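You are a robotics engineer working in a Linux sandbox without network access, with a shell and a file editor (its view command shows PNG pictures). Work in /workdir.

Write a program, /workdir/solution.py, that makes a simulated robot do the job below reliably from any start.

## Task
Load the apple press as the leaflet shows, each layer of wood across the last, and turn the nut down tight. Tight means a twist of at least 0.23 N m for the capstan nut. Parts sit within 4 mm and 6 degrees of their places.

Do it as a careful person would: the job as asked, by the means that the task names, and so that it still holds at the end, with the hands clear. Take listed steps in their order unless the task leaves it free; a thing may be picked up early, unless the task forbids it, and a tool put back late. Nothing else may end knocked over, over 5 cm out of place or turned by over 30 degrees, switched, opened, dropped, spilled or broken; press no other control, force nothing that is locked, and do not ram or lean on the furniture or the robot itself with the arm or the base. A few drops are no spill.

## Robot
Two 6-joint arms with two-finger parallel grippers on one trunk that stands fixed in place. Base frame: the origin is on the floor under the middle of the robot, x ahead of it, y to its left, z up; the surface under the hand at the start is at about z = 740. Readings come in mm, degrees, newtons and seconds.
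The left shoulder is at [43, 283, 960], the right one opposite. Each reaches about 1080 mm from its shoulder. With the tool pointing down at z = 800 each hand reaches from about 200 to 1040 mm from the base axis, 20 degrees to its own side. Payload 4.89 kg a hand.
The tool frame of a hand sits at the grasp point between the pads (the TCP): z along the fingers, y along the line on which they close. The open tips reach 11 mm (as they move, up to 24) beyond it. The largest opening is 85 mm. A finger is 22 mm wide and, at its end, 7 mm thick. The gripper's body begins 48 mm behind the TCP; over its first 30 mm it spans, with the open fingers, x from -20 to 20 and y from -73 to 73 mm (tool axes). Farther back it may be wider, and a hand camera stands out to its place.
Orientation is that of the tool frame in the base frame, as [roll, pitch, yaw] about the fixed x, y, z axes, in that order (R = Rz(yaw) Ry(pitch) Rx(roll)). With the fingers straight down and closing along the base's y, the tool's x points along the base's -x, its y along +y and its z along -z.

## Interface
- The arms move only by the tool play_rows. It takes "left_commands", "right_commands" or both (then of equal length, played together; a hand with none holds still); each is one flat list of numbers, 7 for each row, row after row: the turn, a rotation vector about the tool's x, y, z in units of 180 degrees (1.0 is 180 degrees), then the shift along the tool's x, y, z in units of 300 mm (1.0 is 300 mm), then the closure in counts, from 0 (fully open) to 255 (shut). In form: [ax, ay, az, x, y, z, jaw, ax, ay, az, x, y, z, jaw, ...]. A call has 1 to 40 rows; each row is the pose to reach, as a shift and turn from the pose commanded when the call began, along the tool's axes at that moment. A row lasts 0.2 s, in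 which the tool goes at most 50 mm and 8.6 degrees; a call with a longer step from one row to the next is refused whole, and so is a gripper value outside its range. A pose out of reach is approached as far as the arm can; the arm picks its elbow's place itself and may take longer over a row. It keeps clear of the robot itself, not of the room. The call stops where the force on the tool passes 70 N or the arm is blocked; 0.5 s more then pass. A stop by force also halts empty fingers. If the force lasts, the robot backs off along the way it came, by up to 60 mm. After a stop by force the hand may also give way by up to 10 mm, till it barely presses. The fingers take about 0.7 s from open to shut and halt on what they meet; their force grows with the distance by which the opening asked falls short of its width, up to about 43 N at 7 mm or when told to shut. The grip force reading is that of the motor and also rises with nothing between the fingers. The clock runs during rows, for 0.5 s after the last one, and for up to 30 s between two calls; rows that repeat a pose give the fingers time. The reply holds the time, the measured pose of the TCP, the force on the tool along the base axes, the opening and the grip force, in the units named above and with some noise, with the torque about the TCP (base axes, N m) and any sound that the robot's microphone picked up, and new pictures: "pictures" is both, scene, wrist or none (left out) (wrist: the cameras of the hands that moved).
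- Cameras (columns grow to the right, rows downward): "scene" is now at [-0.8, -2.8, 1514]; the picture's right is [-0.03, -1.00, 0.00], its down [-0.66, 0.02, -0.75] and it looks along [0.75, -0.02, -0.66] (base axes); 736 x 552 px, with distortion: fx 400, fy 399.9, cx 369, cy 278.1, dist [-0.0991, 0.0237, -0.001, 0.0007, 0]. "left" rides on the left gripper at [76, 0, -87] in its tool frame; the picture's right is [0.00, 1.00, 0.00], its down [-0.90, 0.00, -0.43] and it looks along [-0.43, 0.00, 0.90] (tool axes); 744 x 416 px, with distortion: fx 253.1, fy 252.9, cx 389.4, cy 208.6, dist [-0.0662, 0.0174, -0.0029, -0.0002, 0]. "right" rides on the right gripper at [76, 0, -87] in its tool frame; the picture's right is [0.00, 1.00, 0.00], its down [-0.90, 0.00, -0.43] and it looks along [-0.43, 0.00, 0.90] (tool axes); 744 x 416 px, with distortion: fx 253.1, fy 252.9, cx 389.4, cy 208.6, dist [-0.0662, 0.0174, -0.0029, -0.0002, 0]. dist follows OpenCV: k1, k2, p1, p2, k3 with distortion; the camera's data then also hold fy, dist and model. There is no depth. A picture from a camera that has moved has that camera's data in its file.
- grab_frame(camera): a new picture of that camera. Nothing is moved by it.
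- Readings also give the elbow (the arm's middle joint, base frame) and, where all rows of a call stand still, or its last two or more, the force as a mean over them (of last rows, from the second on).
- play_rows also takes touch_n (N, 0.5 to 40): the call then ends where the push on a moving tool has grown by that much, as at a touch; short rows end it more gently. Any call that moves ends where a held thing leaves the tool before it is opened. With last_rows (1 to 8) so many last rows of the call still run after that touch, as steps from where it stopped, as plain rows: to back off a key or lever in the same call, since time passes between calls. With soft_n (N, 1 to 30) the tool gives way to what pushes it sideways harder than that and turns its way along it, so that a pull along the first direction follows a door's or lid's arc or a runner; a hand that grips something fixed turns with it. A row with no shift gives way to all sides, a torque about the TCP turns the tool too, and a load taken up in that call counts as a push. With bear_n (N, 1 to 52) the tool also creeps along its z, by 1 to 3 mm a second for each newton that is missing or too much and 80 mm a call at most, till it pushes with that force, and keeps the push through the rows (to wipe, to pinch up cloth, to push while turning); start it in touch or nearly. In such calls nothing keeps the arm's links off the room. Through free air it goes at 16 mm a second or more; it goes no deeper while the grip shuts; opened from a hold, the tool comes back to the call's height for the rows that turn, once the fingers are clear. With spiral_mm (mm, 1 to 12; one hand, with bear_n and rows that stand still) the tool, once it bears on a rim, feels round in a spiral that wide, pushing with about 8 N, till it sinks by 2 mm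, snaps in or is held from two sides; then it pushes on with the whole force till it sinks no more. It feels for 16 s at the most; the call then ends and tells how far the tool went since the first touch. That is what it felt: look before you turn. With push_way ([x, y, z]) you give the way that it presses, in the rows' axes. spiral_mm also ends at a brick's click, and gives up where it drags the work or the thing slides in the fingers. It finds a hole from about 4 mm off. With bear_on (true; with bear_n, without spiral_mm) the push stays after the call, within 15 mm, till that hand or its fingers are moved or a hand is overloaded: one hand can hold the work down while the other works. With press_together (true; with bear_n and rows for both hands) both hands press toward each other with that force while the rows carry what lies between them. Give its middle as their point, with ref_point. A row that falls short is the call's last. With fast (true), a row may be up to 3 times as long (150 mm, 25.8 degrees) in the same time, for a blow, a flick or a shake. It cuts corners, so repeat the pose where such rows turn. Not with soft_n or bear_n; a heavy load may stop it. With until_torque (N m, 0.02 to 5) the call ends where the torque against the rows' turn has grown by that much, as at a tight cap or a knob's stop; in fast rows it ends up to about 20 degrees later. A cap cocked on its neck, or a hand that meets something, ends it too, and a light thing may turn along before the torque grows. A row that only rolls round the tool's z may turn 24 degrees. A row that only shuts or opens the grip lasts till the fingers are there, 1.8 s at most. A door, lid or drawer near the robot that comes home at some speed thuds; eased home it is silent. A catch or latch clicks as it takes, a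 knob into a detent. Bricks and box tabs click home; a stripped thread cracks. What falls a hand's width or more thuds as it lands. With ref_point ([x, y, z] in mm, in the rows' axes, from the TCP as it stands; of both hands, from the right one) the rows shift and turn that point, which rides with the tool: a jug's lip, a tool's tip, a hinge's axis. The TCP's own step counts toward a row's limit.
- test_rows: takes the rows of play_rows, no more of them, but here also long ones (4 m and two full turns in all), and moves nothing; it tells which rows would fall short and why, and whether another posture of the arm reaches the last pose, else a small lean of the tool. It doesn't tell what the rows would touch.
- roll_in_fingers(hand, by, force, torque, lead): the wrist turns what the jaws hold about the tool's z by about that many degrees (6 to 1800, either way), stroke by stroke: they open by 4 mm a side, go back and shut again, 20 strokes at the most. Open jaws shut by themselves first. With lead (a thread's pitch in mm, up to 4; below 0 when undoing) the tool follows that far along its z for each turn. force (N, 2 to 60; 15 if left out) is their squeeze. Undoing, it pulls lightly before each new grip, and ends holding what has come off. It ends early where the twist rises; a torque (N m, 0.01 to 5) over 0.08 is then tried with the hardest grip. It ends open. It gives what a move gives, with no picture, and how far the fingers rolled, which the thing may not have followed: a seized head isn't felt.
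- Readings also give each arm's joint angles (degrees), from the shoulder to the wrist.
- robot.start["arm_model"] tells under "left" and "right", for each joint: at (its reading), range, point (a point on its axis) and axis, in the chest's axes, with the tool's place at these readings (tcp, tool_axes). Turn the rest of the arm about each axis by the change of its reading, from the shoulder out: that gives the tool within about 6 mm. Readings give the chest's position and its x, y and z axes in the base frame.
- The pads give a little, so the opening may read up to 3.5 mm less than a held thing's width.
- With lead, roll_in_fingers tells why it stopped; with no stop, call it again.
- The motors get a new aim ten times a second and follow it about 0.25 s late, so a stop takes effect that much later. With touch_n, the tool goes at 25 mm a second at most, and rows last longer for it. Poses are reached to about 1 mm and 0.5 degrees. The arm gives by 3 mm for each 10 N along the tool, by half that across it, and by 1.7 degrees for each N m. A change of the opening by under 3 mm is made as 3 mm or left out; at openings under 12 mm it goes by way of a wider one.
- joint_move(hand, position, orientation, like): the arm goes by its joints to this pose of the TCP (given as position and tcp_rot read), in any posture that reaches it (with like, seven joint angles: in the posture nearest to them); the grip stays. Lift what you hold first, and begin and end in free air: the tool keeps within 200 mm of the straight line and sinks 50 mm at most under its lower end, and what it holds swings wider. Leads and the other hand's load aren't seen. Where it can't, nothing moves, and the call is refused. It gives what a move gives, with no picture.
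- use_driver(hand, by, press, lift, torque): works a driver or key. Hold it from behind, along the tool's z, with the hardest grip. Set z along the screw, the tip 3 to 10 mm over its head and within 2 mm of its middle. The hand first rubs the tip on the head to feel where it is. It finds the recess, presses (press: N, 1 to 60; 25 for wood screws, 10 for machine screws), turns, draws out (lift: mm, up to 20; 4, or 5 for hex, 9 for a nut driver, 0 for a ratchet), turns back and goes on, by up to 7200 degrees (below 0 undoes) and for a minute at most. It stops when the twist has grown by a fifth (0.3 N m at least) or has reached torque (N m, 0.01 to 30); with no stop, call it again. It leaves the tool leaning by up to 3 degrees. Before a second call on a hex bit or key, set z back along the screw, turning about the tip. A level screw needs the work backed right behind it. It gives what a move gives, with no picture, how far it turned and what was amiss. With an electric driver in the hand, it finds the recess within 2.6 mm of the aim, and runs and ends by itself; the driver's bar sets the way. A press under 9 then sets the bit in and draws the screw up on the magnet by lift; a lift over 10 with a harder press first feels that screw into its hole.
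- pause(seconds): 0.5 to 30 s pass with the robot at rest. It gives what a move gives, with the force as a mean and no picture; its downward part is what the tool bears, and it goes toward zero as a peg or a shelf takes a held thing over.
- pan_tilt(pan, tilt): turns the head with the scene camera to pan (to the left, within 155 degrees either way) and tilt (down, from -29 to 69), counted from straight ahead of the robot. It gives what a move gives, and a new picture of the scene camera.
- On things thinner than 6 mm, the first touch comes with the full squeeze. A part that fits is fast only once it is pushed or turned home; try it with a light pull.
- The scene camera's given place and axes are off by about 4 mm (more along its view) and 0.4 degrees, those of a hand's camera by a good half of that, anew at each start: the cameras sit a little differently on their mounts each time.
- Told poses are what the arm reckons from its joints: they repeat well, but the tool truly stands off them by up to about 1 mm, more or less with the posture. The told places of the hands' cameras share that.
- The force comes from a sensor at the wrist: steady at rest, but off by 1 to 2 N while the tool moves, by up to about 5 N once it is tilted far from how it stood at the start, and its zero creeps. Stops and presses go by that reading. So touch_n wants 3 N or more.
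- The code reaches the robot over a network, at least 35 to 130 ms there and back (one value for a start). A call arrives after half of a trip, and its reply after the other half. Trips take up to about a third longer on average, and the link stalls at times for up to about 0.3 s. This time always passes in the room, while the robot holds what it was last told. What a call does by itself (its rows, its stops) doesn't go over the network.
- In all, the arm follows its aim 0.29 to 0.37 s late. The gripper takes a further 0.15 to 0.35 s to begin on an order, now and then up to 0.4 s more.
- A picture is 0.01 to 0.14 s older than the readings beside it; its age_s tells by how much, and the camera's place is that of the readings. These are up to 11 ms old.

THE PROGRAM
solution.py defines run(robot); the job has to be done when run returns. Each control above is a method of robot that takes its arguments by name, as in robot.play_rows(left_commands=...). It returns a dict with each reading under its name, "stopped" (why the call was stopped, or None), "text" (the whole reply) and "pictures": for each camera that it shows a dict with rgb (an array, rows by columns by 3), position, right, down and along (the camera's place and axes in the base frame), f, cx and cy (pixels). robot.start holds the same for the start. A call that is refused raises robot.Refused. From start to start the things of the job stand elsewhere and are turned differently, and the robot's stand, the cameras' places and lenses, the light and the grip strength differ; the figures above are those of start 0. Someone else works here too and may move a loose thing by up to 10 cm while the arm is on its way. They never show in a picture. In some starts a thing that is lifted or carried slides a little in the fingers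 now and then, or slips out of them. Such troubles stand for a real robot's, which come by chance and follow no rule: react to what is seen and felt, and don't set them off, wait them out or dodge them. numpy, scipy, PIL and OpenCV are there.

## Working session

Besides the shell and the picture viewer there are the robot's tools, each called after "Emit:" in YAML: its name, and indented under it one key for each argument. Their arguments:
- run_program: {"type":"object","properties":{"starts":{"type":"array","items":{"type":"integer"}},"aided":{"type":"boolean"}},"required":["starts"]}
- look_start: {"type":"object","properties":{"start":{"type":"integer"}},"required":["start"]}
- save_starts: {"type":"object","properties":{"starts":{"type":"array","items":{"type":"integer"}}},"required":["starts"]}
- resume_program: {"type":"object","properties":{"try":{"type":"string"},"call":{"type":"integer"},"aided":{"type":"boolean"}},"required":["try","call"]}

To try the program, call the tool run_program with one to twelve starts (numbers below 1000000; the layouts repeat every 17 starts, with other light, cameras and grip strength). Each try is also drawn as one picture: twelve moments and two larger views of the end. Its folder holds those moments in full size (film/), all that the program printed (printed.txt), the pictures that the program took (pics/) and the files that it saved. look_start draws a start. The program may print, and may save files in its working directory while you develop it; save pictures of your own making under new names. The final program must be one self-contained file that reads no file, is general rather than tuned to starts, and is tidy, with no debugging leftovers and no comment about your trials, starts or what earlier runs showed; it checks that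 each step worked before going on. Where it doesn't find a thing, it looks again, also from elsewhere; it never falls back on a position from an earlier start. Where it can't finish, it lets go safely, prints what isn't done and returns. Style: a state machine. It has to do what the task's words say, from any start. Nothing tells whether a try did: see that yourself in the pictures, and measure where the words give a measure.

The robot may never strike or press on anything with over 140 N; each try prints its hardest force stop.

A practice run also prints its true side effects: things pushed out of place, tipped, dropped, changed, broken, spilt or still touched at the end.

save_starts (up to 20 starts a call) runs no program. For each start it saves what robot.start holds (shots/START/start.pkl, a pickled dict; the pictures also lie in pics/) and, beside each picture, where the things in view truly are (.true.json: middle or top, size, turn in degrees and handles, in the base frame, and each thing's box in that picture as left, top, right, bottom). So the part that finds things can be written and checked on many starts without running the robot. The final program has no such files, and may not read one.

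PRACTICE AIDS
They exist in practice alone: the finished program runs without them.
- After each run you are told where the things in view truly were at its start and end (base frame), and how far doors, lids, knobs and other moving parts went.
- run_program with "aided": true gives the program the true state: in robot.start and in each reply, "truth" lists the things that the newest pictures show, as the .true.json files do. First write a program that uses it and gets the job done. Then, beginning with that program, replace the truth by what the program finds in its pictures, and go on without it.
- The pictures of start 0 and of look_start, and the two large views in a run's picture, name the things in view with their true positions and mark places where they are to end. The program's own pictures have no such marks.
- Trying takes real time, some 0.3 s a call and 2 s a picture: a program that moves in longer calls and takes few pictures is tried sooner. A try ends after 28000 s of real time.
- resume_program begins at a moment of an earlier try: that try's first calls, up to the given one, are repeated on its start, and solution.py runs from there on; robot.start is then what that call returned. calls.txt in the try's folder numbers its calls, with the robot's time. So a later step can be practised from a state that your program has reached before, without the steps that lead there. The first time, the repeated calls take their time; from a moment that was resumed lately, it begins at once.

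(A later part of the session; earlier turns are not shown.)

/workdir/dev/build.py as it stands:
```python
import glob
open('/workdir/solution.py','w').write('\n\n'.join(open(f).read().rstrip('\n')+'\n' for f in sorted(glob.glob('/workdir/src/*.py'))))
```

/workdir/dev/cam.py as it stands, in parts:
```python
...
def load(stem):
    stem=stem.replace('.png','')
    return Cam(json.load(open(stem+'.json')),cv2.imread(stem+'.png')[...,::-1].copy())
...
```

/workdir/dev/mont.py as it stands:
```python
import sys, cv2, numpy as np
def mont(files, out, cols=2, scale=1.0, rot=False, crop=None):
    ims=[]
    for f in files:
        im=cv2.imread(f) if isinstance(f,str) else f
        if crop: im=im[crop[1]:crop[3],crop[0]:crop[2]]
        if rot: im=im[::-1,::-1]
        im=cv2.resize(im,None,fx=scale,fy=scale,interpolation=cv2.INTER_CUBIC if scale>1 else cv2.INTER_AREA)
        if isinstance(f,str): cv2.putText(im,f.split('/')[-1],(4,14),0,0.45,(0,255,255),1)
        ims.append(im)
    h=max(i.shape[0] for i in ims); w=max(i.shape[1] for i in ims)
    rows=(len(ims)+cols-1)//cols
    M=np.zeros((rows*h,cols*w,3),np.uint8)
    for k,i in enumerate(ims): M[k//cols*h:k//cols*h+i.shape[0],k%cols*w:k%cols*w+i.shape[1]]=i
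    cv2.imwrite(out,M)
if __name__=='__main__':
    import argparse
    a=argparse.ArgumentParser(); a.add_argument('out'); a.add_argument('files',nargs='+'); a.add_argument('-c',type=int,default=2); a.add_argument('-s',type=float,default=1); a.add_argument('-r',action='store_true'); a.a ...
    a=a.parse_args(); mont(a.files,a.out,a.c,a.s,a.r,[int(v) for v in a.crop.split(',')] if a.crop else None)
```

```bash
cd /workdir && cat src/70_job.py
```

```text
# ---------------------------------------------------------------------------------------------
# The job
# ---------------------------------------------------------------------------------------------

# The leaflet's layers, about the spindle, with x along the beam and z from the table. The nut's
# place is on the spindle's tip, from where it is turned down.
LAYERS = [
    (BAG, [shift(z=40)]),
    (BAG, [shift(z=73)]),
    (CAGE, [shift(z=40)]),
    (BOARD, [turn(Z, yaw) @ shift(0, 1.2, 106) for yaw in (0, 180)]),
    (BLOCK, [shift(x, 0, 132) @ turn(Z, 90) for x in (30, -30)]),
    (BEAM, [shift(z=154)]),
    (WASHER, [shift(z=174)]),
    (NUT, [shift(z=193)])]
SEARCH_ORDER = (CAGE, BAG, NUT, BOARD, BEAM, BLOCK, WASHER)
BEAM_FROM_SPOUT = 135.0
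NUT_SEAT = 181.0
THREAD_PITCH = 2.0
TIGHT = 0.35
MOST_SETBACKS = 10


class State(Enum):
    SURVEY = auto()
    CHOOSE = auto()
    APPROACH = auto()
    GRASP = auto()
    CARRY = auto()
    LOWER = auto()
    RELEASE = auto()
    CHECK = auto()
    NUDGE = auto()
    SCREW = auto()
    TIGHTEN = auto()
    RECOVER = auto()
    SEARCH = auto()
    FINISH = auto()
    DONE = auto()


def misfit(thing, place):
    """How far a thing is from a place: across, in height, in turn and in tilt."""
    local = inverse(place) @ thing.pose
    offset = carry(local, thing.shape.middle[None])[0] - thing.shape.middle
    round_part = thing.shape in (BAG, CAGE, WASHER, NUT)
    twist = 0.0 if round_part else wrapped(yaw_of(local), thing.shape.period)
    return np.array([math.hypot(*offset[:2]), abs(offset[2]), abs(twist), tilt_of(local)])


class Job:
    """Each state is the method of its name, which returns the next state."""

    def __init__(self, robot):
        self.robot = robot
        self.arms = [Arm(robot, 'left'), Arm(robot, 'right')]
        self.scene_mount = np.zeros(6)
        self.pan = self.spout = None
        self.fixtures, self.loose, self.stack = [], [], []
        self.layers = [(shape, list(places)) for shape, places in LAYERS]
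        self.transfer = self.place = self.load = self.suspect = None
        self.shunned = []
        self.setbacks = self.surveys = self.strokes = self.nudges = 0
        self.tight = False

    def run(self):
        state = State.SURVEY
        while state is not State.DONE:
            try:
                state = getattr(self, state.name.lower())()
            except Setback as setback:
                print(f'{state.name.lower()}: {setback}')
                self.setbacks += 1
                state = State.RECOVER if self.setbacks <= MOST_SETBACKS else State.FINISH

    # What is known

    @property
    def things(self):
        return [thing for thing in (self.pan, self.spout) if thing] + self.fixtures + self.stack + self.loose

    @property
    def frame(self):
        """The frame of LAYERS."""
        return shift(*self.pan.pose[:3, 3]) @ turn(Z, yaw_of(self.spout.pose) + BEAM_FROM_SPOUT)

    def missing(self, shape):
        wanted = sum(len(places) for kind, places in self.layers if kind is shape)
        return wanted - sum(thing.shape is shape for thing in self.loose)

    def in_press(self, thing):
        return math.dist(thing.middle[:2], self.pan.middle[:2]) < 110

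    # Moving and looking

    def travel(self, arm, goal, opening=None):
        """Take an arm to the goal through free air, with the other arm out of the way."""
        if arm is not self.arm:
            self.go_home()
            self.arm = arm
        if opening is not None:
            arm.opening = opening
        arm.play(plan_route(arm, goal, self.things, self.load))

    def go_home(self):
        if apart(self.arm.pose, self.arm.home) > 10:
            self.travel(self.arm, self.arm.home, OPEN)

    def look_at(self, point, distance, count=1, arms=None, earlier=()):
        views = []
        for _ in range(count):
            arm, pose = plan_lookout(arms or self.arms, point, distance, self.things, [*earlier, *views])
            self.travel(arm, pose, OPEN)
            views.append(arm.look())
        return views

    def sweep(self):
        """Views of the whole table from both hands; each sweep looks from other places."""
        ahead, aside, yaw = 50 * (self.surveys % 3), 60 * (self.surveys % 2), 40 * (self.surveys % 3)
        self.surveys += 1
        views = []
        for arm in self.arms:
            for x, y in ((520, 430), (520, 150), (680, 150), (800, 150), (800, 430), (680, 430)):
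                lean = turn(Y, -14 if x > 700 else 0) @ turn(Z, arm.sign * yaw)
                pose = shift(x - ahead, arm.sign * (y - aside), TABLE + 315) @ lean @ DOWN
                if np.isfinite(arm.strain(pose)):
                    self.travel(arm, pose, OPEN)
                    views.append(arm.look())
        return views

    def find_parts(self, plan, bases=(TABLE + 5,)):
        for shape, base in itertools.product(SEARCH_ORDER, bases):
            if self.missing(shape) > 0:
                self.loose += plan.find(shape, self.missing(shape), self.things, base=base)

    def follow_pan(self, views, hidden_by=()):
        """Measure the pan again; what is on it goes along."""
        pan = fit(self.pan, views, self.things + list(hidden_by), (2, 2, 0.05, 0.02, 0.02, 0.02))
        if pan.match < 0.4:
            return False
        step = shift(*(pan.pose - self.pan.pose)[:2, 3])
        for thing in [self.pan, self.spout] + self.stack:
            thing.pose = step @ thing.pose
        return True

    def has_gone(self, thing, view):
        """Whether a view shows enough of a thing's place to tell that it is no longer there."""
        if not best_views(thing, [view], 1):
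            return False
        shown = len(Trace(thing, view, [other for other in self.things if other is not thing], 1).points)
        whole = len(outline(thing, view.pose[:3, 3])[0])
        return shown > 0.6 * whole and fit(thing, [view], self.things, (1.5,) * 6).match < 0.33

    def measure_load(self, view):
        """Where the held part sits in the fingers."""
        tool, askew = self.arm.pose, self.transfer.grip.askew
        expected = Thing(self.load.shape, tool @ self.load.pose)
        held = fit(expected, [view], [], (2, 1, 1, 1.5 + askew, 3, 2), tool[:3, :3])
        slid = fit(expected, [view], [], (8, 2, 8, 4 + askew, 12, 5), tool[:3, :3], tries=4000)
        held = slid if slid.match > held.match + 0.04 else held
        if held.match < 0.3:
            raise Setback(f'the {held.shape.name} is not seen in the fingers')
        self.load = Thing(held.shape, inverse(tool) @ held.pose, held.match)
        return held

    def aim(self):
        """The tool pose that puts the held part on its target."""
        target = self.transfer.target
        if self.place is not None:
            target = shift(*self.pan.pose[:3, 3]) @ target
        shape, now = self.load.shape, self.arm.pose @ self.load.pose
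        if shape is WASHER:
            planned = yaw_of(target @ self.transfer.grip.pose @ self.load.pose)
            target = target @ turn(Z, planned - yaw_of(target))
        return target @ inverse(self.load.pose)

    # States

    def survey(self):
        for arm in self.arms:
            self.arm = arm
            self.go_home()
        scene = View(self.robot.pan_tilt(pan=0, tilt=42)['pictures']['scene'], self.scene_mount)
        views = self.sweep()
        area = (380, -720), (1100, 720)
        pans = Plan(views, *area, cell=3).find(PAN, 1, [], STANDING, TABLE)
        if not pans:
            raise Setback('the pan is not found')
        pan = pans[0]
        for arm in self.arms[::-1]:
            views += self.look_round(arm, pan)
            calibrate(arm.mount, [view for view in views if view.mount is arm.mount], [pan])
        self.pan = fit(pan, best_views(pan, views, 8), [], STANDING)
        self.spout = find_spout(self.pan, views)
        if not is_real(self.spout):
            self.pan = self.spout = None
            raise Setback('the spout is not found')
        plan = Plan(views, *area)
        self.find_parts(plan)
        self.fixtures = plan.find(SLATE, 2, self.things, STANDING, TABLE, spare=20)
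        self.fixtures += find_rails(self.fixtures, views, self.things)
        self.fixtures += find_leaflet(scene, views, self.things)
        self.fixtures += find_cloth(Plan(views + [scene], (250, -800), (1350, 800), 6), self.things)
        return State.CHOOSE

    def look_round(self, arm, pan):
        """Views of the pan with the hand turned all ways, which bring out the camera's errors."""
        views = []
        for yaw in (0, 75, 150, -75, -150):
            for lean in (0, 10, 20, 30):
                toward = unit(np.cross(Z, arm.base - pan.middle))
                pose = (shift(*pan.pose[:3, 3]) @ turn(toward, lean) @ turn(Z, yaw)
                        @ shift(z=300 / math.cos(math.radians(lean))) @ DOWN)
                if arm.strain(pose) < 4:
                    self.travel(arm, pose, OPEN)
                    views.append(arm.look())
                    break
        return views

    def choose(self):
        """Plan the next transfer: into the press if that can be done well, else to a handier spot."""
        shape, places = self.layers[0]
        parts = [thing for thing in self.loose if thing.shape is shape]
        if not parts:
            raise Setback(f'no {shape.name} is in sight')
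        parts = [thing for thing in parts if self.in_press(thing)] or parts
        plans = {(i, j): plan_transfer(self.arms, part, lookalikes(shape, self.frame @ place),
                                       OVER_SPINDLE + 10, self.things, self.shunned)
                 for i, part in enumerate(parts) for j, place in enumerate(places)}
        costs = {pair: min(plan.cost, 35) if plan else 35 for pair, plan in plans.items()}
        i, j = min(costs, key=lambda pair: 1.01 * costs[pair] + costs.get((1 - pair[0], 1 - pair[1]), 0))
        self.transfer, self.place = plans[i, j], j
        if costs[i, j] >= 35:
            spots = resting_places(shape, self.things)
            detour = spots and plan_transfer(self.arms, parts[i], spots, OVER_PARTS - 60,
                                             self.things, self.shunned)
            if detour and (not self.transfer or detour.cost + 10 < self.transfer.cost):
                self.transfer, self.place = detour, None
        if not self.transfer:
            self.suspect = parts[i].middle
            raise Setback(f'no way to take the {shape.name}')
        if self.place is not None:
            self.transfer.target = shift(*-self.pan.pose[:3, 3]) @ self.transfer.target
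        return State.APPROACH

    def approach(self):
        """Come to the part and see that it and its neighbours still lie as they did."""
        arm, thing, grip = self.transfer.arm, self.transfer.thing, self.transfer.grip
        self.suspect = thing.middle
        hover = backed(thing.pose @ grip.pose, STANDOFF)
        if np.isfinite(arm.strain(hover)) and crowding(arm, [hover], OPEN, self.things) < 1:
            self.travel(arm, hover, OPEN)
            view = arm.look()
        else:
            view, = self.look_at(thing.middle, 220, arms=[arm])
        seen = fit(thing, [view], self.things, (2.5, 2.5, 1.5, 2, 2, 3))
        if seen.match < 0.4 or np.linalg.norm(seen.middle - thing.middle) > 5:
            raise Setback(f'the {thing.shape.name} is not where it was')
        for other in self.loose:
            if other is not thing and apart(other.pose, thing.pose) < 260 and self.has_gone(other, view):
                self.suspect = other.middle
                raise Setback(f'a {other.shape.name} is not where it was')
        thing.pose = fit(thing, thing.views + [view], self.things, (2, 2, 2, 3, 3, 2)).pose
        thing.views = thing.views + [view]
        if not np.isfinite(picking_cost(arm, thing, grip, self.things)):
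            self.shunned.append(grip)
            return State.CHOOSE
        return State.GRASP

    def grasp(self):
        arm, thing, grip = self.transfer.arm, self.transfer.thing, self.transfer.grip
        tool = thing.pose @ grip.pose
        self.shunned.append(grip)
        self.travel(arm, backed(tool, 45), grip.opening)
        arm.grip(grip.opening)
        if arm.feel(tool) and apart(arm.pose, tool) > 2:
            raise Setback(f'the fingers met something on the way to the {thing.shape.name}')
        arm.grip(0)
        if abs(arm.width - grip.width) > 3.5 + grip.askew / 4:
            raise Setback(f'the {thing.shape.name} is not between the fingers ({arm.width:.0f} mm)')
        self.loose.remove(thing)
        self.load = Thing(thing.shape, inverse(arm.pose) @ thing.pose)
        self.lift(OVER_SPINDLE + 10 - thing.pose[2, 3] if self.in_press(thing) else 35)
        return State.CARRY

    def lift(self, height):
        if self.arm.feel(raised(self.arm.pose, height), touch=15):
            raise Setback(f'the {self.load.shape.name} is caught')

    def hover(self):
        """The pose over the target from which the held part is let down."""
        tool = self.aim()
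        if self.place is None:
            return raised(tool, 40)
        heights = OVER_SPINDLE - (tool @ self.load.pose)[2, 3] + np.array([28, 20, 14, 9, 5])
        return next((raised(tool, height) for height in heights
                     if self.arm.strain(raised(tool, height)) < 5), raised(tool, heights[-1]))

    def carry(self):
        arm, hover = self.arm, self.hover()
        if self.place is not None and math.dist(arm.pose[:2, 3], hover[:2, 3]) > 40:
            back = unit((arm.base - hover[:3, 3]) * (1, 1, 0))
            self.travel(arm, shift(*(self.load.shape.radius + 30) * back) @ hover)
            if arm.feel(hover):
                raise Setback(f'the {self.load.shape.name} met something over the press')
        else:
            self.travel(arm, hover)
        view = arm.look()
        held = self.measure_load(view)
        if self.place is not None and not self.follow_pan([view], [held]):
            raise Setback('the pan is not where it was')
        return State.LOWER

    def lower(self):
        """Let the part down by touch, and set it right if it did not arrive as it should."""
        arm, shape = self.arm, self.load.shape
        arm.move(self.hover())
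        for _ in range(5):
            tool = self.aim()
            height = arm.pose[2, 3] - tool[2, 3]
            arm.move(raised(tool, height), step=5)
            over_tip = OVER_SPINDLE - (tool @ self.load.pose)[2, 3]
            stages = [(over_tip + 2, 5), (over_tip - 8, 2), (5, 5), (-1.5, 2)]
            for level, step in stages if self.place is not None else stages[2:]:
                if -2 < level < height - 1 and arm.feel(raised(tool, level), step):
                    break
            held = self.measure_load(arm.look())
            across, high, twist, tilt = misfit(held, tool @ self.load.pose)
            if across < 2 and twist < 2.5 and tilt < 4 and high < (10 if shape is BAG else 3):
                return State.RELEASE
            self.lift(5)
        raise Setback(f'the {shape.name} does not go down')

    def release(self):
        arm = self.arm
        thing = Thing(self.load.shape, arm.pose @ self.load.pose)
        self.load, self.suspect = None, thing.middle
        self.let_go()
        self.loose.append(thing)
        self.transfer.thing, self.nudges = thing, 0
        return State.CHECK

    def let_go(self):
        arm = self.arm
        arm.grip(arm.width + 5)
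        arm.move(backed(arm.pose, WITHDRAW), step=6)
        self.rise()

    def rise(self):
        """Lift the empty hand until its fingers are over everything but the leaflet."""
        arm = self.arm
        near_press = self.pan and math.dist(arm.pose[:2, 3], self.pan.middle[:2]) < 200
        lowest = carry(arm.pose, hand_points(round(arm.width)))[:, 2].min()
        way = glide(arm.pose, raised(arm.pose, max((OVER_SPINDLE + 8 if near_press else OVER_PARTS) - lowest, 0)), 15)
        reachable = list(itertools.takewhile(lambda pose: arm.posture(pose)[0] < FULL_STRETCH, way))
        arm.play(reachable + reachable[-1:])

    def check(self):
        """See where the part came to lie."""
        thing, shape = self.transfer.thing, self.transfer.thing.shape
        if self.place is None:
            views = self.look_at(thing.middle, 220, count=2)
            self.loose[self.loose.index(thing)] = fit(thing, views, self.things, LYING)
            return State.CHOOSE
        views = []
        for spread in ((3, 3, 0.5, 1, 1, 3), (5, 5, 4, 5, 5, 6)):
            views += self.look_at(self.pan.middle + 60 * Z, 230, arms=[self.arm], earlier=views)
            self.follow_pan(views)
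            place = self.frame @ self.layers[0][1][self.place]
            if shape is BAG:
                thing.pose[2, 3] = place[2, 3]
            seen = fit(thing, views, self.things, spread)
            across, high, twist, tilt = misfit(seen, place)
            level = seen.match > 0.4 and high < 4 and tilt < 4
            if level and shape is BAG and across > (1.5 if self.nudges < 2 else 2.5) and self.nudges < 5:
                thing.pose = seen.pose
                return State.NUDGE
            if level and across < 3 and twist < 4:
                return self.accept(thing, seen)
        thing.pose, thing.views = seen.pose, views
        raise Setback(f'the {shape.name} lies {across:.0f} mm and {max(twist, tilt):.0f} degrees off its place')

    def accept(self, thing, seen):
        self.loose.remove(thing)
        self.stack.append(seen)
        del self.layers[0][1][self.place]
        if not self.layers[0][1]:
            del self.layers[0]
        self.setbacks, self.shunned = 0, []
        print(f'The {thing.shape.name} is in place.')
        return State.CHOOSE if self.layers else State.SCREW

    def nudge(self):
        """Push a bag to the middle with the shut fingers."""
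        bag, self.nudges = self.transfer.thing, self.nudges + 1
        offset = (bag.middle - self.pan.middle)[:2]
        side = shift(*self.pan.middle[:2], bag.pose[2, 3]) @ turn(Z, math.degrees(math.atan2(offset[1], offset[0])))
        options = []
        for arm, lean, flip in itertools.product(self.arms, (18, 8, 0), (0, 180)):
            reach = 63.5 + (8.5 if lean == 18 else 10.5 if lean else 12.5)
            end = side @ shift(reach, 0, 13) @ turn(Y, lean) @ turn(Z, 90 + flip) @ DOWN @ shift(z=-fingertip(0))
            start = shift(*(np.linalg.norm(offset) + 6) * side[:3, 0]) @ end
            above = raised(start, 70)
            cost = (arm.strain(end) + arm.strain(above) + crowding(arm, [start, above], 0, self.things)
                    + (18 - lean) / 4 + 3 * (arm is not self.arm))
            options.append((cost, arm, above, start, end))
        cost, arm, above, start, end = min(options, key=lambda option: option[0])
        if not np.isfinite(cost):
            raise Setback('the bag cannot be pushed to the middle')
        self.travel(arm, raised(above, 60) if arm.strain(raised(above, 60)) < 5 else above, 0)
        arm.grip(0)
        if not arm.feel(start):
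            arm.feel(end, step=1.5, touch=10)
            arm.move(start, step=5)
        self.rise()
        bag.pose = shift(*-offset) @ bag.pose
        return State.CHECK

    def grip_nut(self, wanted):
        """Take the nut for a stroke of up to the wanted angle. Gives the grip, angle and idle torque."""
        nut = self.stack[-1]
        arm, grip, angle = plan_stroke(self.arms, nut, self.things, wanted)
        tool = nut.pose @ grip.pose
        self.travel(arm, backed(tool, WITHDRAW + 4), grip.opening)
        if arm.feel(tool) and apart(arm.pose, tool) > 2:
            raise Setback('the fingers met something on the way to the nut')
        arm.grip(grip.opening)
        idle = self.twist()
        arm.grip(0)
        if abs(arm.width - grip.width) > 3.5:
            raise Setback('the nut is not between the fingers')
        return angle, idle

    def twist(self):
        """The torque about the spindle with which the nut resists being turned clockwise."""
        lever = (self.arm.pose[:3, 3] - self.pan.middle) / 1000
        return self.arm.torque[2] + np.cross(lever, self.arm.force)[2]

    def turn_nut(self, angle, press=0.0, **options):
        """Turn the gripped nut clockwise about the spindle, following the thread down."""
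        arm, nut, start = self.arm, self.stack[-1], self.arm.pose
        steps = np.linspace(0, angle, math.ceil(angle / 7.5) + 1)[1:]
        stopped = arm.play([nudged(start, np.array([0, 0, -press - THREAD_PITCH * step / 360, 0, 0, -step]),
                                   self.pan.middle) for step in steps], **options)
        nut.pose = nut.pose @ turn(Z, yaw_of(arm.pose @ inverse(start)))
        return stopped

    def measure_nut(self):
        """Its height over the seat, from a look."""
        nut = self.stack[-1]
        views = self.look_at(nut.middle, 170, arms=[self.arm])
        seen = fit(nut, views, self.things, (1, 1, 3, 1, 1, 15), tries=2000)
        if not is_real(seen):
            raise Setback('the nut is not seen on the spindle')
        height = seen.pose[2, 3] - self.pan.pose[2, 3]
        nut.pose = shift(*self.pan.pose[:2, 3], seen.pose[2, 3]) @ turn(Z, yaw_of(seen.pose))
        return height - NUT_SEAT

    def screw(self):
        """One stroke of the nut on its way down."""
        self.strokes += 1
        if self.strokes > 40:
            return State.FINISH
        height = self.measure_nut()
        angle, _ = self.grip_nut(335)
        seated = self.turn_nut(angle, press=1.2 if height > 9 else 0, until_torque=0.13)
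        self.let_go()
        return State.TIGHTEN if seated else State.SCREW

    def tighten(self):
        if self.measure_nut() > 3:
            return State.SCREW
        angle, idle = self.grip_nut(120)
        for _ in range(int(angle / 3)):
            self.turn_nut(3)
            self.arm.grip(0)
            if self.twist() - idle >= TIGHT:
                self.tight = True
                print(f'The nut is tight, at {self.twist() - idle:.2f} N m.')
                break
        self.let_go()
        return State.FINISH if self.tight else State.SCREW

    def recover(self):
        arm = self.arm
        if self.load and arm.width > 4:
            self.lift(max(self.hover()[2, 3] - arm.pose[2, 3], 0))
            return State.CARRY
        if self.load:
            self.suspect, self.load = (arm.pose @ self.load.pose)[:3, 3], None
        if arm.width < OPEN - 5:
            self.let_go()
        self.rise()
        return State.SURVEY if not self.pan else State.SEARCH if self.layers else State.SCREW

    def search(self):
        """Look afresh round the place where something was amiss, then over the whole table."""
        if self.suspect is not None:
            centre, self.suspect = np.r_[self.suspect[:2], TABLE + 30], None
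            views = self.look_at(centre, 340, count=3)
            plan = Plan(views, centre[:2] - 220, centre[:2] + 220)
            nearby = [thing for thing in self.loose if math.dist(thing.middle[:2], centre[:2]) < 200]
        else:
            views = self.sweep()
            plan, nearby = Plan(views, (300, -760), (1140, 760)), list(self.loose)
        for thing in nearby:
            seen = fit(thing, best_views(thing, views, 3), self.things, LYING)
            self.loose.remove(thing)
            self.loose += [seen] if is_real(seen) else []
        top = max(thing.pose[2, 3] + thing.shape.height for thing in self.stack) if self.stack else TABLE + 40
        self.find_parts(plan, (TABLE + 5, TABLE + 40, top))
        return State.CHOOSE

    def finish(self):
        for arm in (self.arm, *self.arms):
            try:
                self.travel(arm, arm.home, OPEN)
            except Setback as setback:
                print(f'finish: {setback}')
        if not self.tight:
            left = [shape.name for shape, places in self.layers for _ in places]
            print('Not done:', ', '.join(left + ['tightening the nut']))
        return State.DONE


def run(robot):
    Job(robot).run()
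```

```bash
cd /workdir && python3 dev/build.py && wc -l solution.py && ls runs && cat dev/data.py
```

```text
1545 solution.py
002_start1
003_start4
004_start4
005_start4
006_start4
007_start2
008_start0
008_start1
008_start10
008_start11
008_start2
008_start3
008_start4
008_start5
008_start6
008_start7
008_start8
008_start9
009_start12
009_start13
009_start14
009_start15
009_start16
010_start11
011_start11
012_start11
013_start11
import json, glob, numpy as np, cv2, os, sys
sys.path.insert(0,'/workdir'); sys.path.insert(0,'/workdir/dev')
def pic(stem):
    stem=stem.replace('.png','').replace('.json','')
    d=json.load(open(stem+'.json')); d['rgb']=cv2.imread(stem+'.png')[...,::-1].copy(); return d
def survey_dir(k): return '/workdir/runs/%s_start%d/pics/'%('008' if k<12 else '009',k)
def truth(k):
    out=[]
    for f in sorted(glob.glob('/workdir/shots/%d/pics/*.true.json'%k)):
        for t in json.load(open(f))['things']:
            if not any(o['name']==t['name'] and o['centre']==t['centre'] for o in out): out.append(t)
    return out
import pickle
import solution as S
from solution import *
NAMES={'apple press pan':'PAN','slatted cage':'CAGE','pomace bag':'BAG','half-moon board':'BOARD','press block':'BLOCK','cross beam':'BEAM','iron washer':'WASHER','capstan nut':'NUT','block board':'SLATE','cage board':'SLATE','apple press leaflet':'LEAFLET'}
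def true_thing(t):
    sh=getattr(S,NAMES[t['name']]); c=np.array(t['centre'],float); yaw=t['yaw']
    if sh is S.PAN: yaw-=135
    if sh is S.BLOCK: yaw+=90
    if sh is S.LEAFLET: yaw-=90
    P=shift(*c)@turn(Z,yaw)@shift(0,-31.5 if sh is S.BOARD else 0,-t['size'][2]/2)
    th=Thing(sh,P); th.tilt=t['tilt']; th.raw=t; return th
def true_things(k): return [true_thing(t) for t in truth(k) if t['name'] in NAMES]
CAM=shift(75.6,0,-86.7); CAM[:3,:3]=np.array([[0,1,0],[-0.9028,0,-0.43],[-0.43,0,0.9028]]).T
def view(stem,mount=None,w=85):
    d=pic(stem); mount=np.zeros(6) if mount is None else mount
    if 'scene' in stem: v=View(d,mount)
    else:
        t=View(d,mount).told; v=View(d,mount,t@inverse(CAM),w)
    v.name=stem; return v
def survey(k,mounts=None):
    mounts=mounts or {h:np.zeros(6) for h in('left','right','scene')}
    V=[]
    for f in sorted(glob.glob(survey_dir(k)+'*.png')):
        b=os.path.basename(f)
        if b.startswith('000'): continue
        h=b[4:-4]; V.append(view(f,mounts[h],30 if b.startswith('012') else 85)); V[-1].hand=h
    return V,mounts
def overlay(v,things,others=(),scale=3,pad=25,crop=True,rot=True,mask=False,size=None):
    tr=[Trace(t,v,[o for o in others if o is not t],3) for t in things]
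    px=np.vstack([t.pixels for t in tr])
    if len(px)==0: return np.zeros((10,10,3),np.uint8)
    lo=np.maximum(px.min(0)-pad,0).astype(int) if crop else np.zeros(2,int); hi=np.minimum(px.max(0)+pad,v.rgb.shape[1::-1]).astype(int) if crop else np.array(v.rgb.shape[1::-1])
    if size: scale=size/max(hi-lo)
    im=v.rgb[...,::-1].copy()
    if mask: im[v.free==0]=im[v.free==0]//2+np.array([90,40,0],np.uint8)
    im=cv2.resize(im[lo[1]:hi[1],lo[0]:hi[0]],None,fx=scale,fy=scale,interpolation=cv2.INTER_CUBIC)
    for p in px: cv2.circle(im,tuple(np.round(((p-lo+0.5)*scale-0.5)*8).astype(int)),8,(0,255,0),-1,cv2.LINE_AA,3)
    return np.ascontiguousarray(im[::-1,::-1]) if rot and 'scene' not in getattr(v,'name','') else im
from mont import mont
def true_mounts(k):
    M=pickle.load(open('/workdir/dev/mounts.pkl','rb')); return {'left':M[k,'left'].copy(),'right':M[k,'right'].copy(),'scene':np.zeros(6)}
def tensor(v):
    gx=cv2.Sobel(v.image/100,cv2.CV_32F,1,0,ksize=1)/2; gy=cv2.Sobel(v.image/100,cv2.CV_32F,0,1,ksize=1)/2
    return np.dstack([(gx*gx-gy*gy).sum(-1),2*(gx*gy).sum(-1)])
class FakeRobot:
    class Refused(Exception): pass
    def __init__(s,k): s.start=pickle.load(open('/workdir/shots/%d/start.pkl'%k,'rb'))
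SHAPES={v.name:v for v in vars(S).values() if isinstance(v,Shape)}
def world(k): return [Thing(SHAPES[n],p,m) for n,p,m in pickle.load(open('/workdir/dev/world%d.pkl'%k,'rb'))]
```

Emit:
run_program:
  starts: [2]

```text
start 2: the program ran to its end; ended at 1023 s after 507 calls; force stops 0; side effects: none; picture: runs/014_start2/film.png
truly, at the start (base frame, mm): apple press pan middle [773.0, -162.0, 840.0], turned -93.0 degrees; slatted cage middle [776.0, 223.0, 792.0], turned 9.0 degrees; pomace bag middle [653.0, 38.0, 766.0], turned -90.0 degrees; pomace bag middle [807.0, -570.0, 766.0], turned 23.0 degrees; half-moon board middle [617.0, 183.0, 763.0], turned -86.0 degrees; press block middle [810.0, -360.0, 761.0], turned -90.0 degrees; half-moon board middle [806.0, 19.0, 763.0], turned 180.0 degrees; press block middle [810.0, -420.0, 761.0], turned -90.0 degrees; cross beam middle [649.0, -365.0, 760.0], turned -72.0 degrees; iron washer middle [642.0, -464.0, 753.0], turned -159.0 degrees; capstan nut middle [545.0, -553.0, 755.0], turned -126.0 degrees; cage board middle [730.0, 110.0, 745.0], turned -90.0 degrees; block board middle [730.0, -470.0, 749.0], turned -90.0 degrees
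truly, at the end (base frame, mm): apple press pan middle [772.0, -163.0, 840.0], turned -93.0 degrees; slatted cage middle [772.0, -161.0, 822.0], turned -61.0 degrees; pomace bag middle [772.0, -164.0, 829.0], turned -32.0 degrees; pomace bag middle [773.0, -161.0, 796.0], turned -33.0 degrees; half-moon board middle [739.0, -160.0, 859.0], turned 87.0 degrees; press block middle [772.0, -132.0, 883.0], turned -94.0 degrees; half-moon board middle [805.0, -164.0, 859.0], turned -94.0 degrees; press block middle [769.0, -191.0, 883.0], turned -94.0 degrees; cross beam middle [772.0, -161.0, 904.0], turned 87.0 degrees; iron washer middle [772.0, -162.0, 917.0], turned -159.0 degrees; capstan nut middle [772.0, -163.0, 936.0], turned 173.0 degrees
The bag is in place.
The bag is in place.
The cage is in place.
The half-moon board is in place.
The half-moon board is in place.
The block is in place.
The block is in place.
The beam is in place.
The washer is in place.
The nut is in place.
The nut is tight, at 0.42 N m.
```

View /workdir/runs/014_start2/film.png

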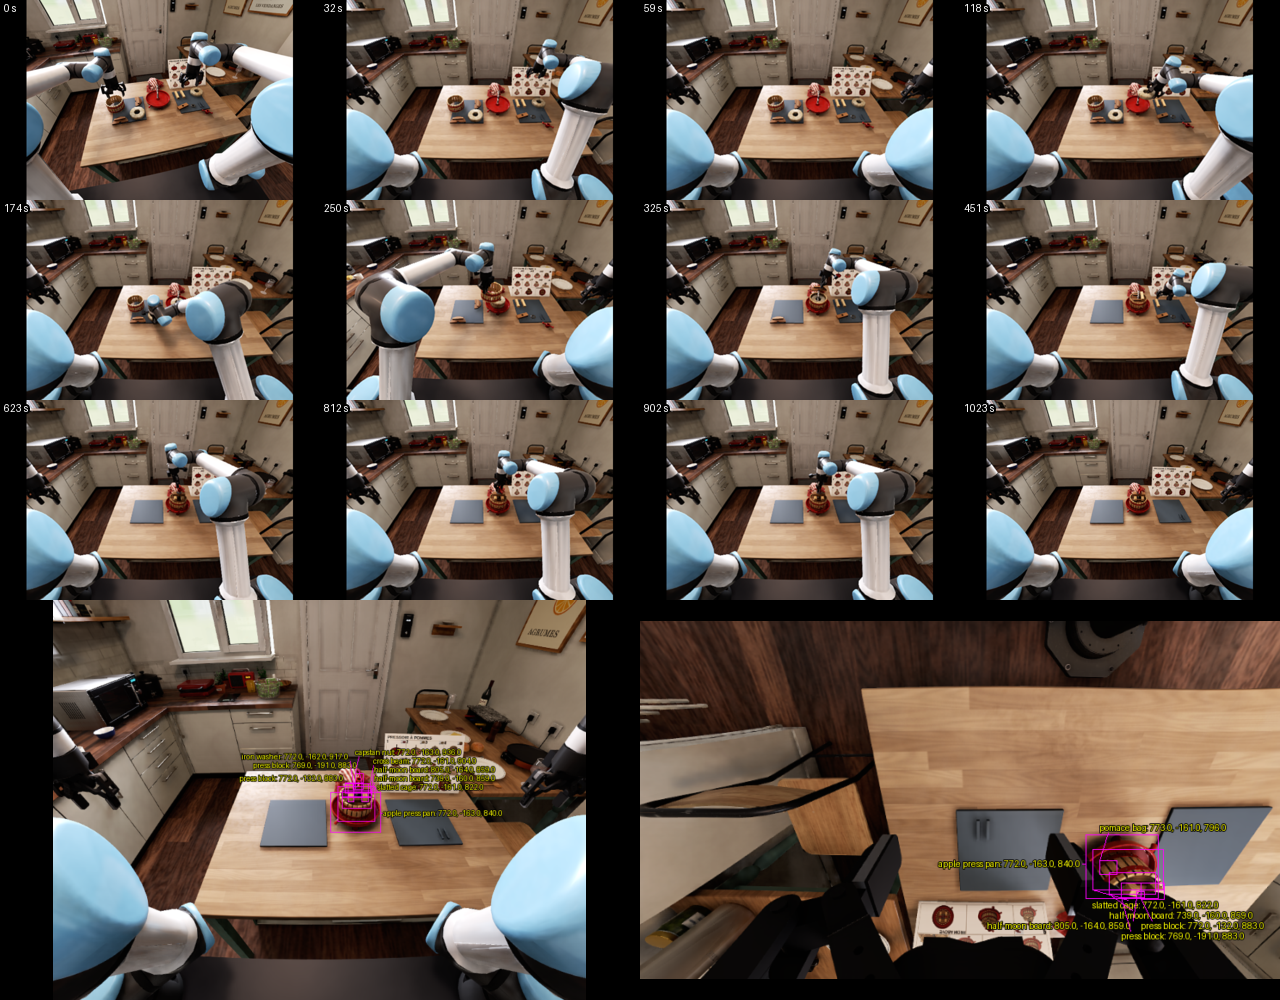

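```bash
cd /workdir; ls runs/014_start2; ls runs/014_start2/pics | wc -l; head -c 3000 runs/014_start2/calls.txt; echo; tail -n 60 runs/014_start2/calls.txt | cut -c1-200; df -h . | tail -1
```

```text
calls.txt
film
film.png
pics
printed.txt
solution.py
166
1 3.1 s play_rows
2 5.5 s play_rows
3 6.7 s pan_tilt
4 8.7 s play_rows
5 8.8 s grab_frame
6 11.1 s play_rows
7 11.2 s grab_frame
8 13.0 s play_rows
9 13.1 s grab_frame
10 14.7 s play_rows
11 14.8 s grab_frame
12 17.2 s play_rows
13 17.4 s grab_frame
14 18.9 s play_rows
15 19.0 s grab_frame
16 21.6 s play_rows
17 23.5 s play_rows
18 23.6 s grab_frame
19 26.0 s play_rows
20 26.1 s grab_frame
21 27.9 s play_rows
22 28.0 s grab_frame
23 29.5 s play_rows
24 29.6 s grab_frame
25 32.2 s play_rows
26 32.3 s grab_frame
27 33.9 s play_rows
28 34.0 s grab_frame
29 36.9 s play_rows
30 37.0 s grab_frame
31 40.0 s play_rows
32 40.1 s grab_frame
33 43.1 s play_rows
34 43.2 s grab_frame
35 48.0 s play_rows
36 50.7 s play_rows
37 50.8 s grab_frame
38 53.7 s play_rows
39 53.9 s grab_frame
40 58.9 s play_rows
41 63.4 s play_rows
42 63.5 s grab_frame
43 66.7 s play_rows
44 66.8 s grab_frame
45 73.8 s play_rows
46 73.9 s grab_frame
47 77.0 s play_rows
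48 77.2 s grab_frame
49 99.1 s play_rows
50 102.8 s play_rows
51 103.0 s grab_frame
52 105.0 s play_rows
53 106.3 s play_rows
54 108.8 s play_rows
55 111.3 s play_rows
56 113.5 s play_rows
57 118.3 s play_rows
58 122.9 s play_rows
59 123.0 s grab_frame
60 124.2 s play_rows
61 125.4 s play_rows
62 127.3 s play_rows
63 129.2 s play_rows
64 136.3 s play_rows
65 136.4 s grab_frame
66 138.2 s play_rows
67 140.3 s play_rows
68 143.1 s play_rows
69 144.8 s play_rows
70 145.0 s grab_frame
71 147.4 s play_rows
72 148.8 s play_rows
73 154.9 s play_rows
74 156.8 s play_rows
75 158.2 s play_rows
76 161.3 s play_rows
77 163.1 s play_rows
78 163.2 s grab_frame
79 167.8 s play_rows
80 167.9 s grab_frame
81 169.9 s play_rows
82 171.2 s play_rows
83 173.9 s play_rows
84 176.3 s play_rows
85 178.4 s play_rows
86 182.2 s play_rows
87 186.9 s play_rows
88 187.1 s grab_frame
89 188.3 s play_rows
90 189.4 s play_rows
91 191.4 s play_rows
92 193.3 s play_rows
93 198.6 s play_rows
94 200.5 s play_rows
95 200.6 s grab_frame
96 202.2 s play_rows
97 204.3 s play_rows
98 206.7 s play_rows
99 208.8 s play_rows
100 208.9 s grab_frame
101 211.0 s play_rows
102 212.3 s play_rows
103 218.5 s play_rows
104 221.0 s play_rows
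105 222.6 s play_rows
106 225.3 s play_rows
107 227.2 s play_rows
108 227.4 s grab_frame
109 233.1 s play_rows
110 236.4 s play_rows
111 236.6 s grab_frame
112 238.5 s play_rows
113 239.9 s play_rows
114 242.4 s play_rows
115 244.1 s play_rows
116 246.2 s play_rows
117 249.9 s play_rows
118 256.3 s play_rows
119 256.4 s grab_frame
120 257.7 s play_rows
121 258.8 s play_rows
122 260.7 s play_rows
123 262.5 s play_rows
124 269.2 s play_rows
125 270.9 s play_rows
126 271.0 s grab_frame
127 273.6 s play_rows
128 275.8 s play_rows
129 277.7 s play_rows
130 279.9 s play_rows
131 280.0 s grab_frame
132 292.9 s play_rows
133 294.1 s play_rows
134 298.8 s play_rows
135 298.9 s grab_frame
136 300.8 s play_rows
137 302.1 s play_rows
138 304.9 s play_rows
139 306.8 s play_rows
140 308.9 s play_rows
141 314.3 s play_rows
142 319.1 s play_rows
143
448 946.9 s play_rows
449 948.6 s play_rows
450 949.8 s play_rows
451 951.5 s play_rows
452 953.6 s play_rows
453 954.8 s play_rows
454 956.7 s play_rows
455 956.9 s grab_frame
456 958.4 s play_rows
457 960.8 s play_rows
458 962.1 s play_rows
459 963.8 s play_rows
460 964.8 s play_rows
461 966.1 s play_rows
462 967.0 s play_rows
463 968.4 s play_rows
464 969.3 s play_rows
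465 970.6 s play_rows
466 971.5 s play_rows
467 972.9 s play_rows
468 973.8 s play_rows
469 975.1 s play_rows
470 976.1 s play_rows
471 977.5 s play_rows
472 978.4 s play_rows
473 979.8 s play_rows
474 980.7 s play_rows
475 982.0 s play_rows
476 983.0 s play_rows
477 984.3 s play_rows
478 985.2 s play_rows
479 986.6 s play_rows
480 987.5 s play_rows
481 988.8 s play_rows
482 989.8 s play_rows
483 991.1 s play_rows
484 992.0 s play_rows
485 993.4 s play_rows
486 994.4 s play_rows
487 995.7 s play_rows
488 996.6 s play_rows
489 998.0 s play_rows
490 998.9 s play_rows
491 1000.2 s play_rows
492 1001.2 s play_rows
493 1002.5 s play_rows
494 1003.4 s play_rows
495 1004.8 s play_rows
496 1005.7 s play_rows
497 1007.0 s play_rows
498 1008.0 s play_rows
499 1009.3 s play_rows
500 1010.2 s play_rows
501 1011.6 s play_rows
502 1013.7 s play_rows
503 1015.8 s play_rows
504 1017.0 s play_rows
505 1020.5 s play_rows
506 1021.6 s play_rows
507 1022.8 s play_rows
/dev/vda        252G  1.9G   80G   3% /
```

```bash
cd /workdir && ls -l --time-style=full-iso runs/014_start2 runs/014_start2/pics | awk '{print $7,$9}' | sed -n '1,12p;160,175p'; ls -l --time-style=full-iso solution.py | awk '{print $7}'; cat dev/build.py; python3 - <<'E'
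import json,glob
f=sorted(glob.glob('/workdir/shots/2/pics/*.true.json'))[0]
d=json.load(open(f)); print(d.keys()); print(d['things'][:3])
E
for k in 0 1 11; do ls -l --time-style=full-iso runs/008_start$k/ | awk '{print $7,$9}' | tail -3; done; ls runs/011_start11; head -30 runs/011_start11/solution.py
```

```text
 
 
00:00:00.000000000 calls.txt
21:54:20.134168231 film
00:00:00.000000000 film.png
21:49:58.979577783 pics
21:53:45.198629896 printed.txt
21:27:12.127391668 solution.py
 
 
 
00:00:00.000000000 000_left.json
00:00:00.000000000 407_right.json
00:00:00.000000000 407_right.png
00:00:00.000000000 420_right.json
00:00:00.000000000 420_right.png
00:00:00.000000000 432_right.json
00:00:00.000000000 432_right.png
00:00:00.000000000 445_right.json
00:00:00.000000000 445_right.png
00:00:00.000000000 458_right.json
00:00:00.000000000 458_right.png
00:00:00.000000000 470_right.json
00:00:00.000000000 470_right.png
00:00:00.000000000 483_right.json
00:00:00.000000000 483_right.png
00:00:00.000000000 494_right.json
00:00:00.000000000 494_right.png
21:26:14.544732253
import glob
open('/workdir/solution.py','w').write('\n\n'.join(open(f).read().rstrip('\n')+'\n' for f in sorted(glob.glob('/workdir/src/*.py'))))
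dict_keys(['time_s', 'things'])
[{'name': 'apple press pan', 'centre': [773.0, -162.0, 840.0], 'size': [224.0, 224.0, 200.0], 'yaw': -93.0, 'tilt': 0, 'foot_top_z': [740.0, 940.0], 'box': [101, 188, 270, 348]}, {'name': 'slatted cage', 'centre': [776.0, 223.0, 792.0], 'size': [154.0, 154.0, 85.0], 'yaw': 9.0, 'tilt': 0, 'foot_top_z': [750.0, 835.0], 'box': [389, 208, 488, 318]}, {'name': 'pomace bag', 'centre': [653.0, 38.0, 766.0], 'size': [128.0, 128.0, 33.0], 'yaw': -90.0, 'tilt': 0, 'foot_top_z': [750.0, 783.0], 'box': [268, 136, 360, 224]}]
20:02:27.607935855 pics
20:02:02.835286331 printed.txt
20:02:02.561087732 solution.py
20:02:45.342499191 pics
20:02:22.047406789 printed.txt
20:02:21.788641324 solution.py
20:02:01.676836065 pics
20:01:37.449844932 printed.txt
20:01:37.193854232 solution.py
calls.txt
film
film.png
pics
printed.txt
solution.py
import numpy as np, cv2, pickle, math
from scipy.spatial.transform import Rotation as Rot
UP=np.array([0,0,1.])
def rpy(r): return Rot.from_euler('xyz', r, degrees=True).as_matrix()
def rz(a): return Rot.from_euler('z', a, degrees=True).as_matrix()
def ry(a): return Rot.from_euler('y', a, degrees=True).as_matrix()
def rx(a): return Rot.from_euler('x', a, degrees=True).as_matrix()
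DOWN = np.diag([-1., 1., -1.])
def down(yaw=0, pitch=0, roll=0): return rz(yaw) @ ry(-pitch) @ rx(roll) @ DOWN
def tip(w): return math.sqrt(57.5**2-(w/2-5.7)**2)-33.0
def V(*a): return np.array(a,float)
class Arm:
    def __init__(s, robot, side):
        s.r, s.side = robot, side
        s.read(robot.start); s.jaw = 0 if s.w>80 else 255
    def read(s,r):
        s.last=r; s.p=np.array(r[s.side+'_position'],float); s.R=rpy(r[s.side+'_tcp_rot']); s.w=r[s.side+'_grip_width']; s.F=np.array(r[s.side+'_wrist_force'])
    def say(s,tag,r):
        n=s.side
        if r['stopped'] or 'reach' in r['text'] or 'heard' in r['text']: print(n[0],tag,'at',s.p,r[n+'_tcp_rot'],'F',r.get(n+'_mean force',r[n+'_wrist_force']),'T',r[n+'_torque'],'w',s.w,r[n+'_gripper_force'],'t',r['t'],*( [l for l in r['text'].split('\n') if not l.startswith(('t:','left_','right_','chest','head','left joints','right joints'))]))
    def move(s, p=None, R=None, step=40, dstep=8, w=None, hold=1, tag='', **kw):
        p = s.p if p is None else np.array(p, float); R = s.R if R is None else R
        if w is not None: s.jaw = float(np.clip(255*(1-w/85.3),0,255))
        rv = Rot.from_matrix(s.R.T @ R).as_rotvec(); d=s.R.T@(p-s.p)
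        n = max(1, math.ceil(max(np.linalg.norm(d) / step, np.degrees(np.linalg.norm(rv)) / dstep)))
        n=min(n,40-hold)
        rows=[]
        for k in list(range(1,n+1))+[n]*hold: rows+=list(rv*k/n/math.pi)+list(d*k/n/300)+[s.jaw]
        r = s.r.play_rows(**{s.side + '_commands': [float(v) for v in rows]}, pictures=kw.pop('pictures','none'), **kw)
        s.read(r); s.say(tag+' to '+str(np.round(p,1)),r)
```

```bash
cd /workdir && for d in runs/008_start* runs/009_start*; do echo $d $(stat -c %y $d/solution.py | cut -c12-19) $(stat -c %y $d/pics | cut -c12-19) $(stat -c %y $d/printed.txt | cut -c12-19); done | sort -k2; tail -n 2 runs/008_start0/calls.txt; nproc; ps aux --sort=-%cpu | head -5; grep -n "pickle" runs/011_start11/solution.py | head; python3 - <<'E'
import json,glob
fs=sorted(glob.glob('/workdir/runs/014_start2/pics/*.json'))
print(json.load(open(fs[20])))
E
```

```text
runs/008_start11 20:01:37 20:02:01 20:01:37
runs/008_start6 20:01:38 20:02:02 20:01:38
runs/008_start7 20:01:39 20:02:03 20:01:39
runs/008_start2 20:01:39 20:02:04 20:01:39
runs/008_start8 20:02:00 20:02:24 20:02:00
runs/008_start9 20:02:00 20:02:25 20:02:00
runs/008_start10 20:02:01 20:02:25 20:02:02
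runs/008_start0 20:02:02 20:02:27 20:02:02
runs/008_start1 20:02:21 20:02:45 20:02:22
runs/008_start5 20:02:21 20:02:47 20:02:21
runs/008_start3 20:02:23 20:02:47 20:02:23
runs/008_start4 20:02:24 20:02:48 20:02:24
runs/009_start15 20:03:31 20:03:53 20:03:31
runs/009_start14 20:03:32 20:03:55 20:03:33
runs/009_start13 20:03:33 20:03:55 20:03:33
runs/009_start12 20:03:33 20:03:56 20:03:33
runs/009_start16 20:03:49 20:04:10 20:03:49
9 18.6 s play_rows
10 21.6 s play_rows
2
USER       PID %CPU %MEM    VSZ   RSS TTY      STAT START   TIME COMMAND
root         1  0.2  0.3  65120 13032 ?        S<Ll 19:31   0:18 /process_api --firecracker-init --addr 0.0.0.0:2024 --max-ws-buffer-size 32768 --block-local-connections --log-vsock-port 5002 --control-vsock-port 5001 --listen-vsock-port 2024 --tcp-readiness-only --auth-required
root      2201  0.2  0.0      0     0 ?        I    20:50   0:07 [kdamond.0]
root      2462  0.0  0.0      0     0 ?        I    21:06   0:00 [kworker/1:2-events]
1:import numpy as np, cv2, pickle, math
{'position': [837.2, -124.3, 1126.8], 'right': [0.502, -0.8649, -0.0009], 'down': [-0.7806, -0.4535, 0.43], 'along': [-0.3723, -0.2152, -0.9028], 'f': 253.1, 'cx': 389.4, 'cy': 208.6, 'fy': 252.9, 'dist': [-0.0662, 0.0174, -0.0029, -0.0002, 0], 'model': 'radial', 'age_s': 0.053}
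```

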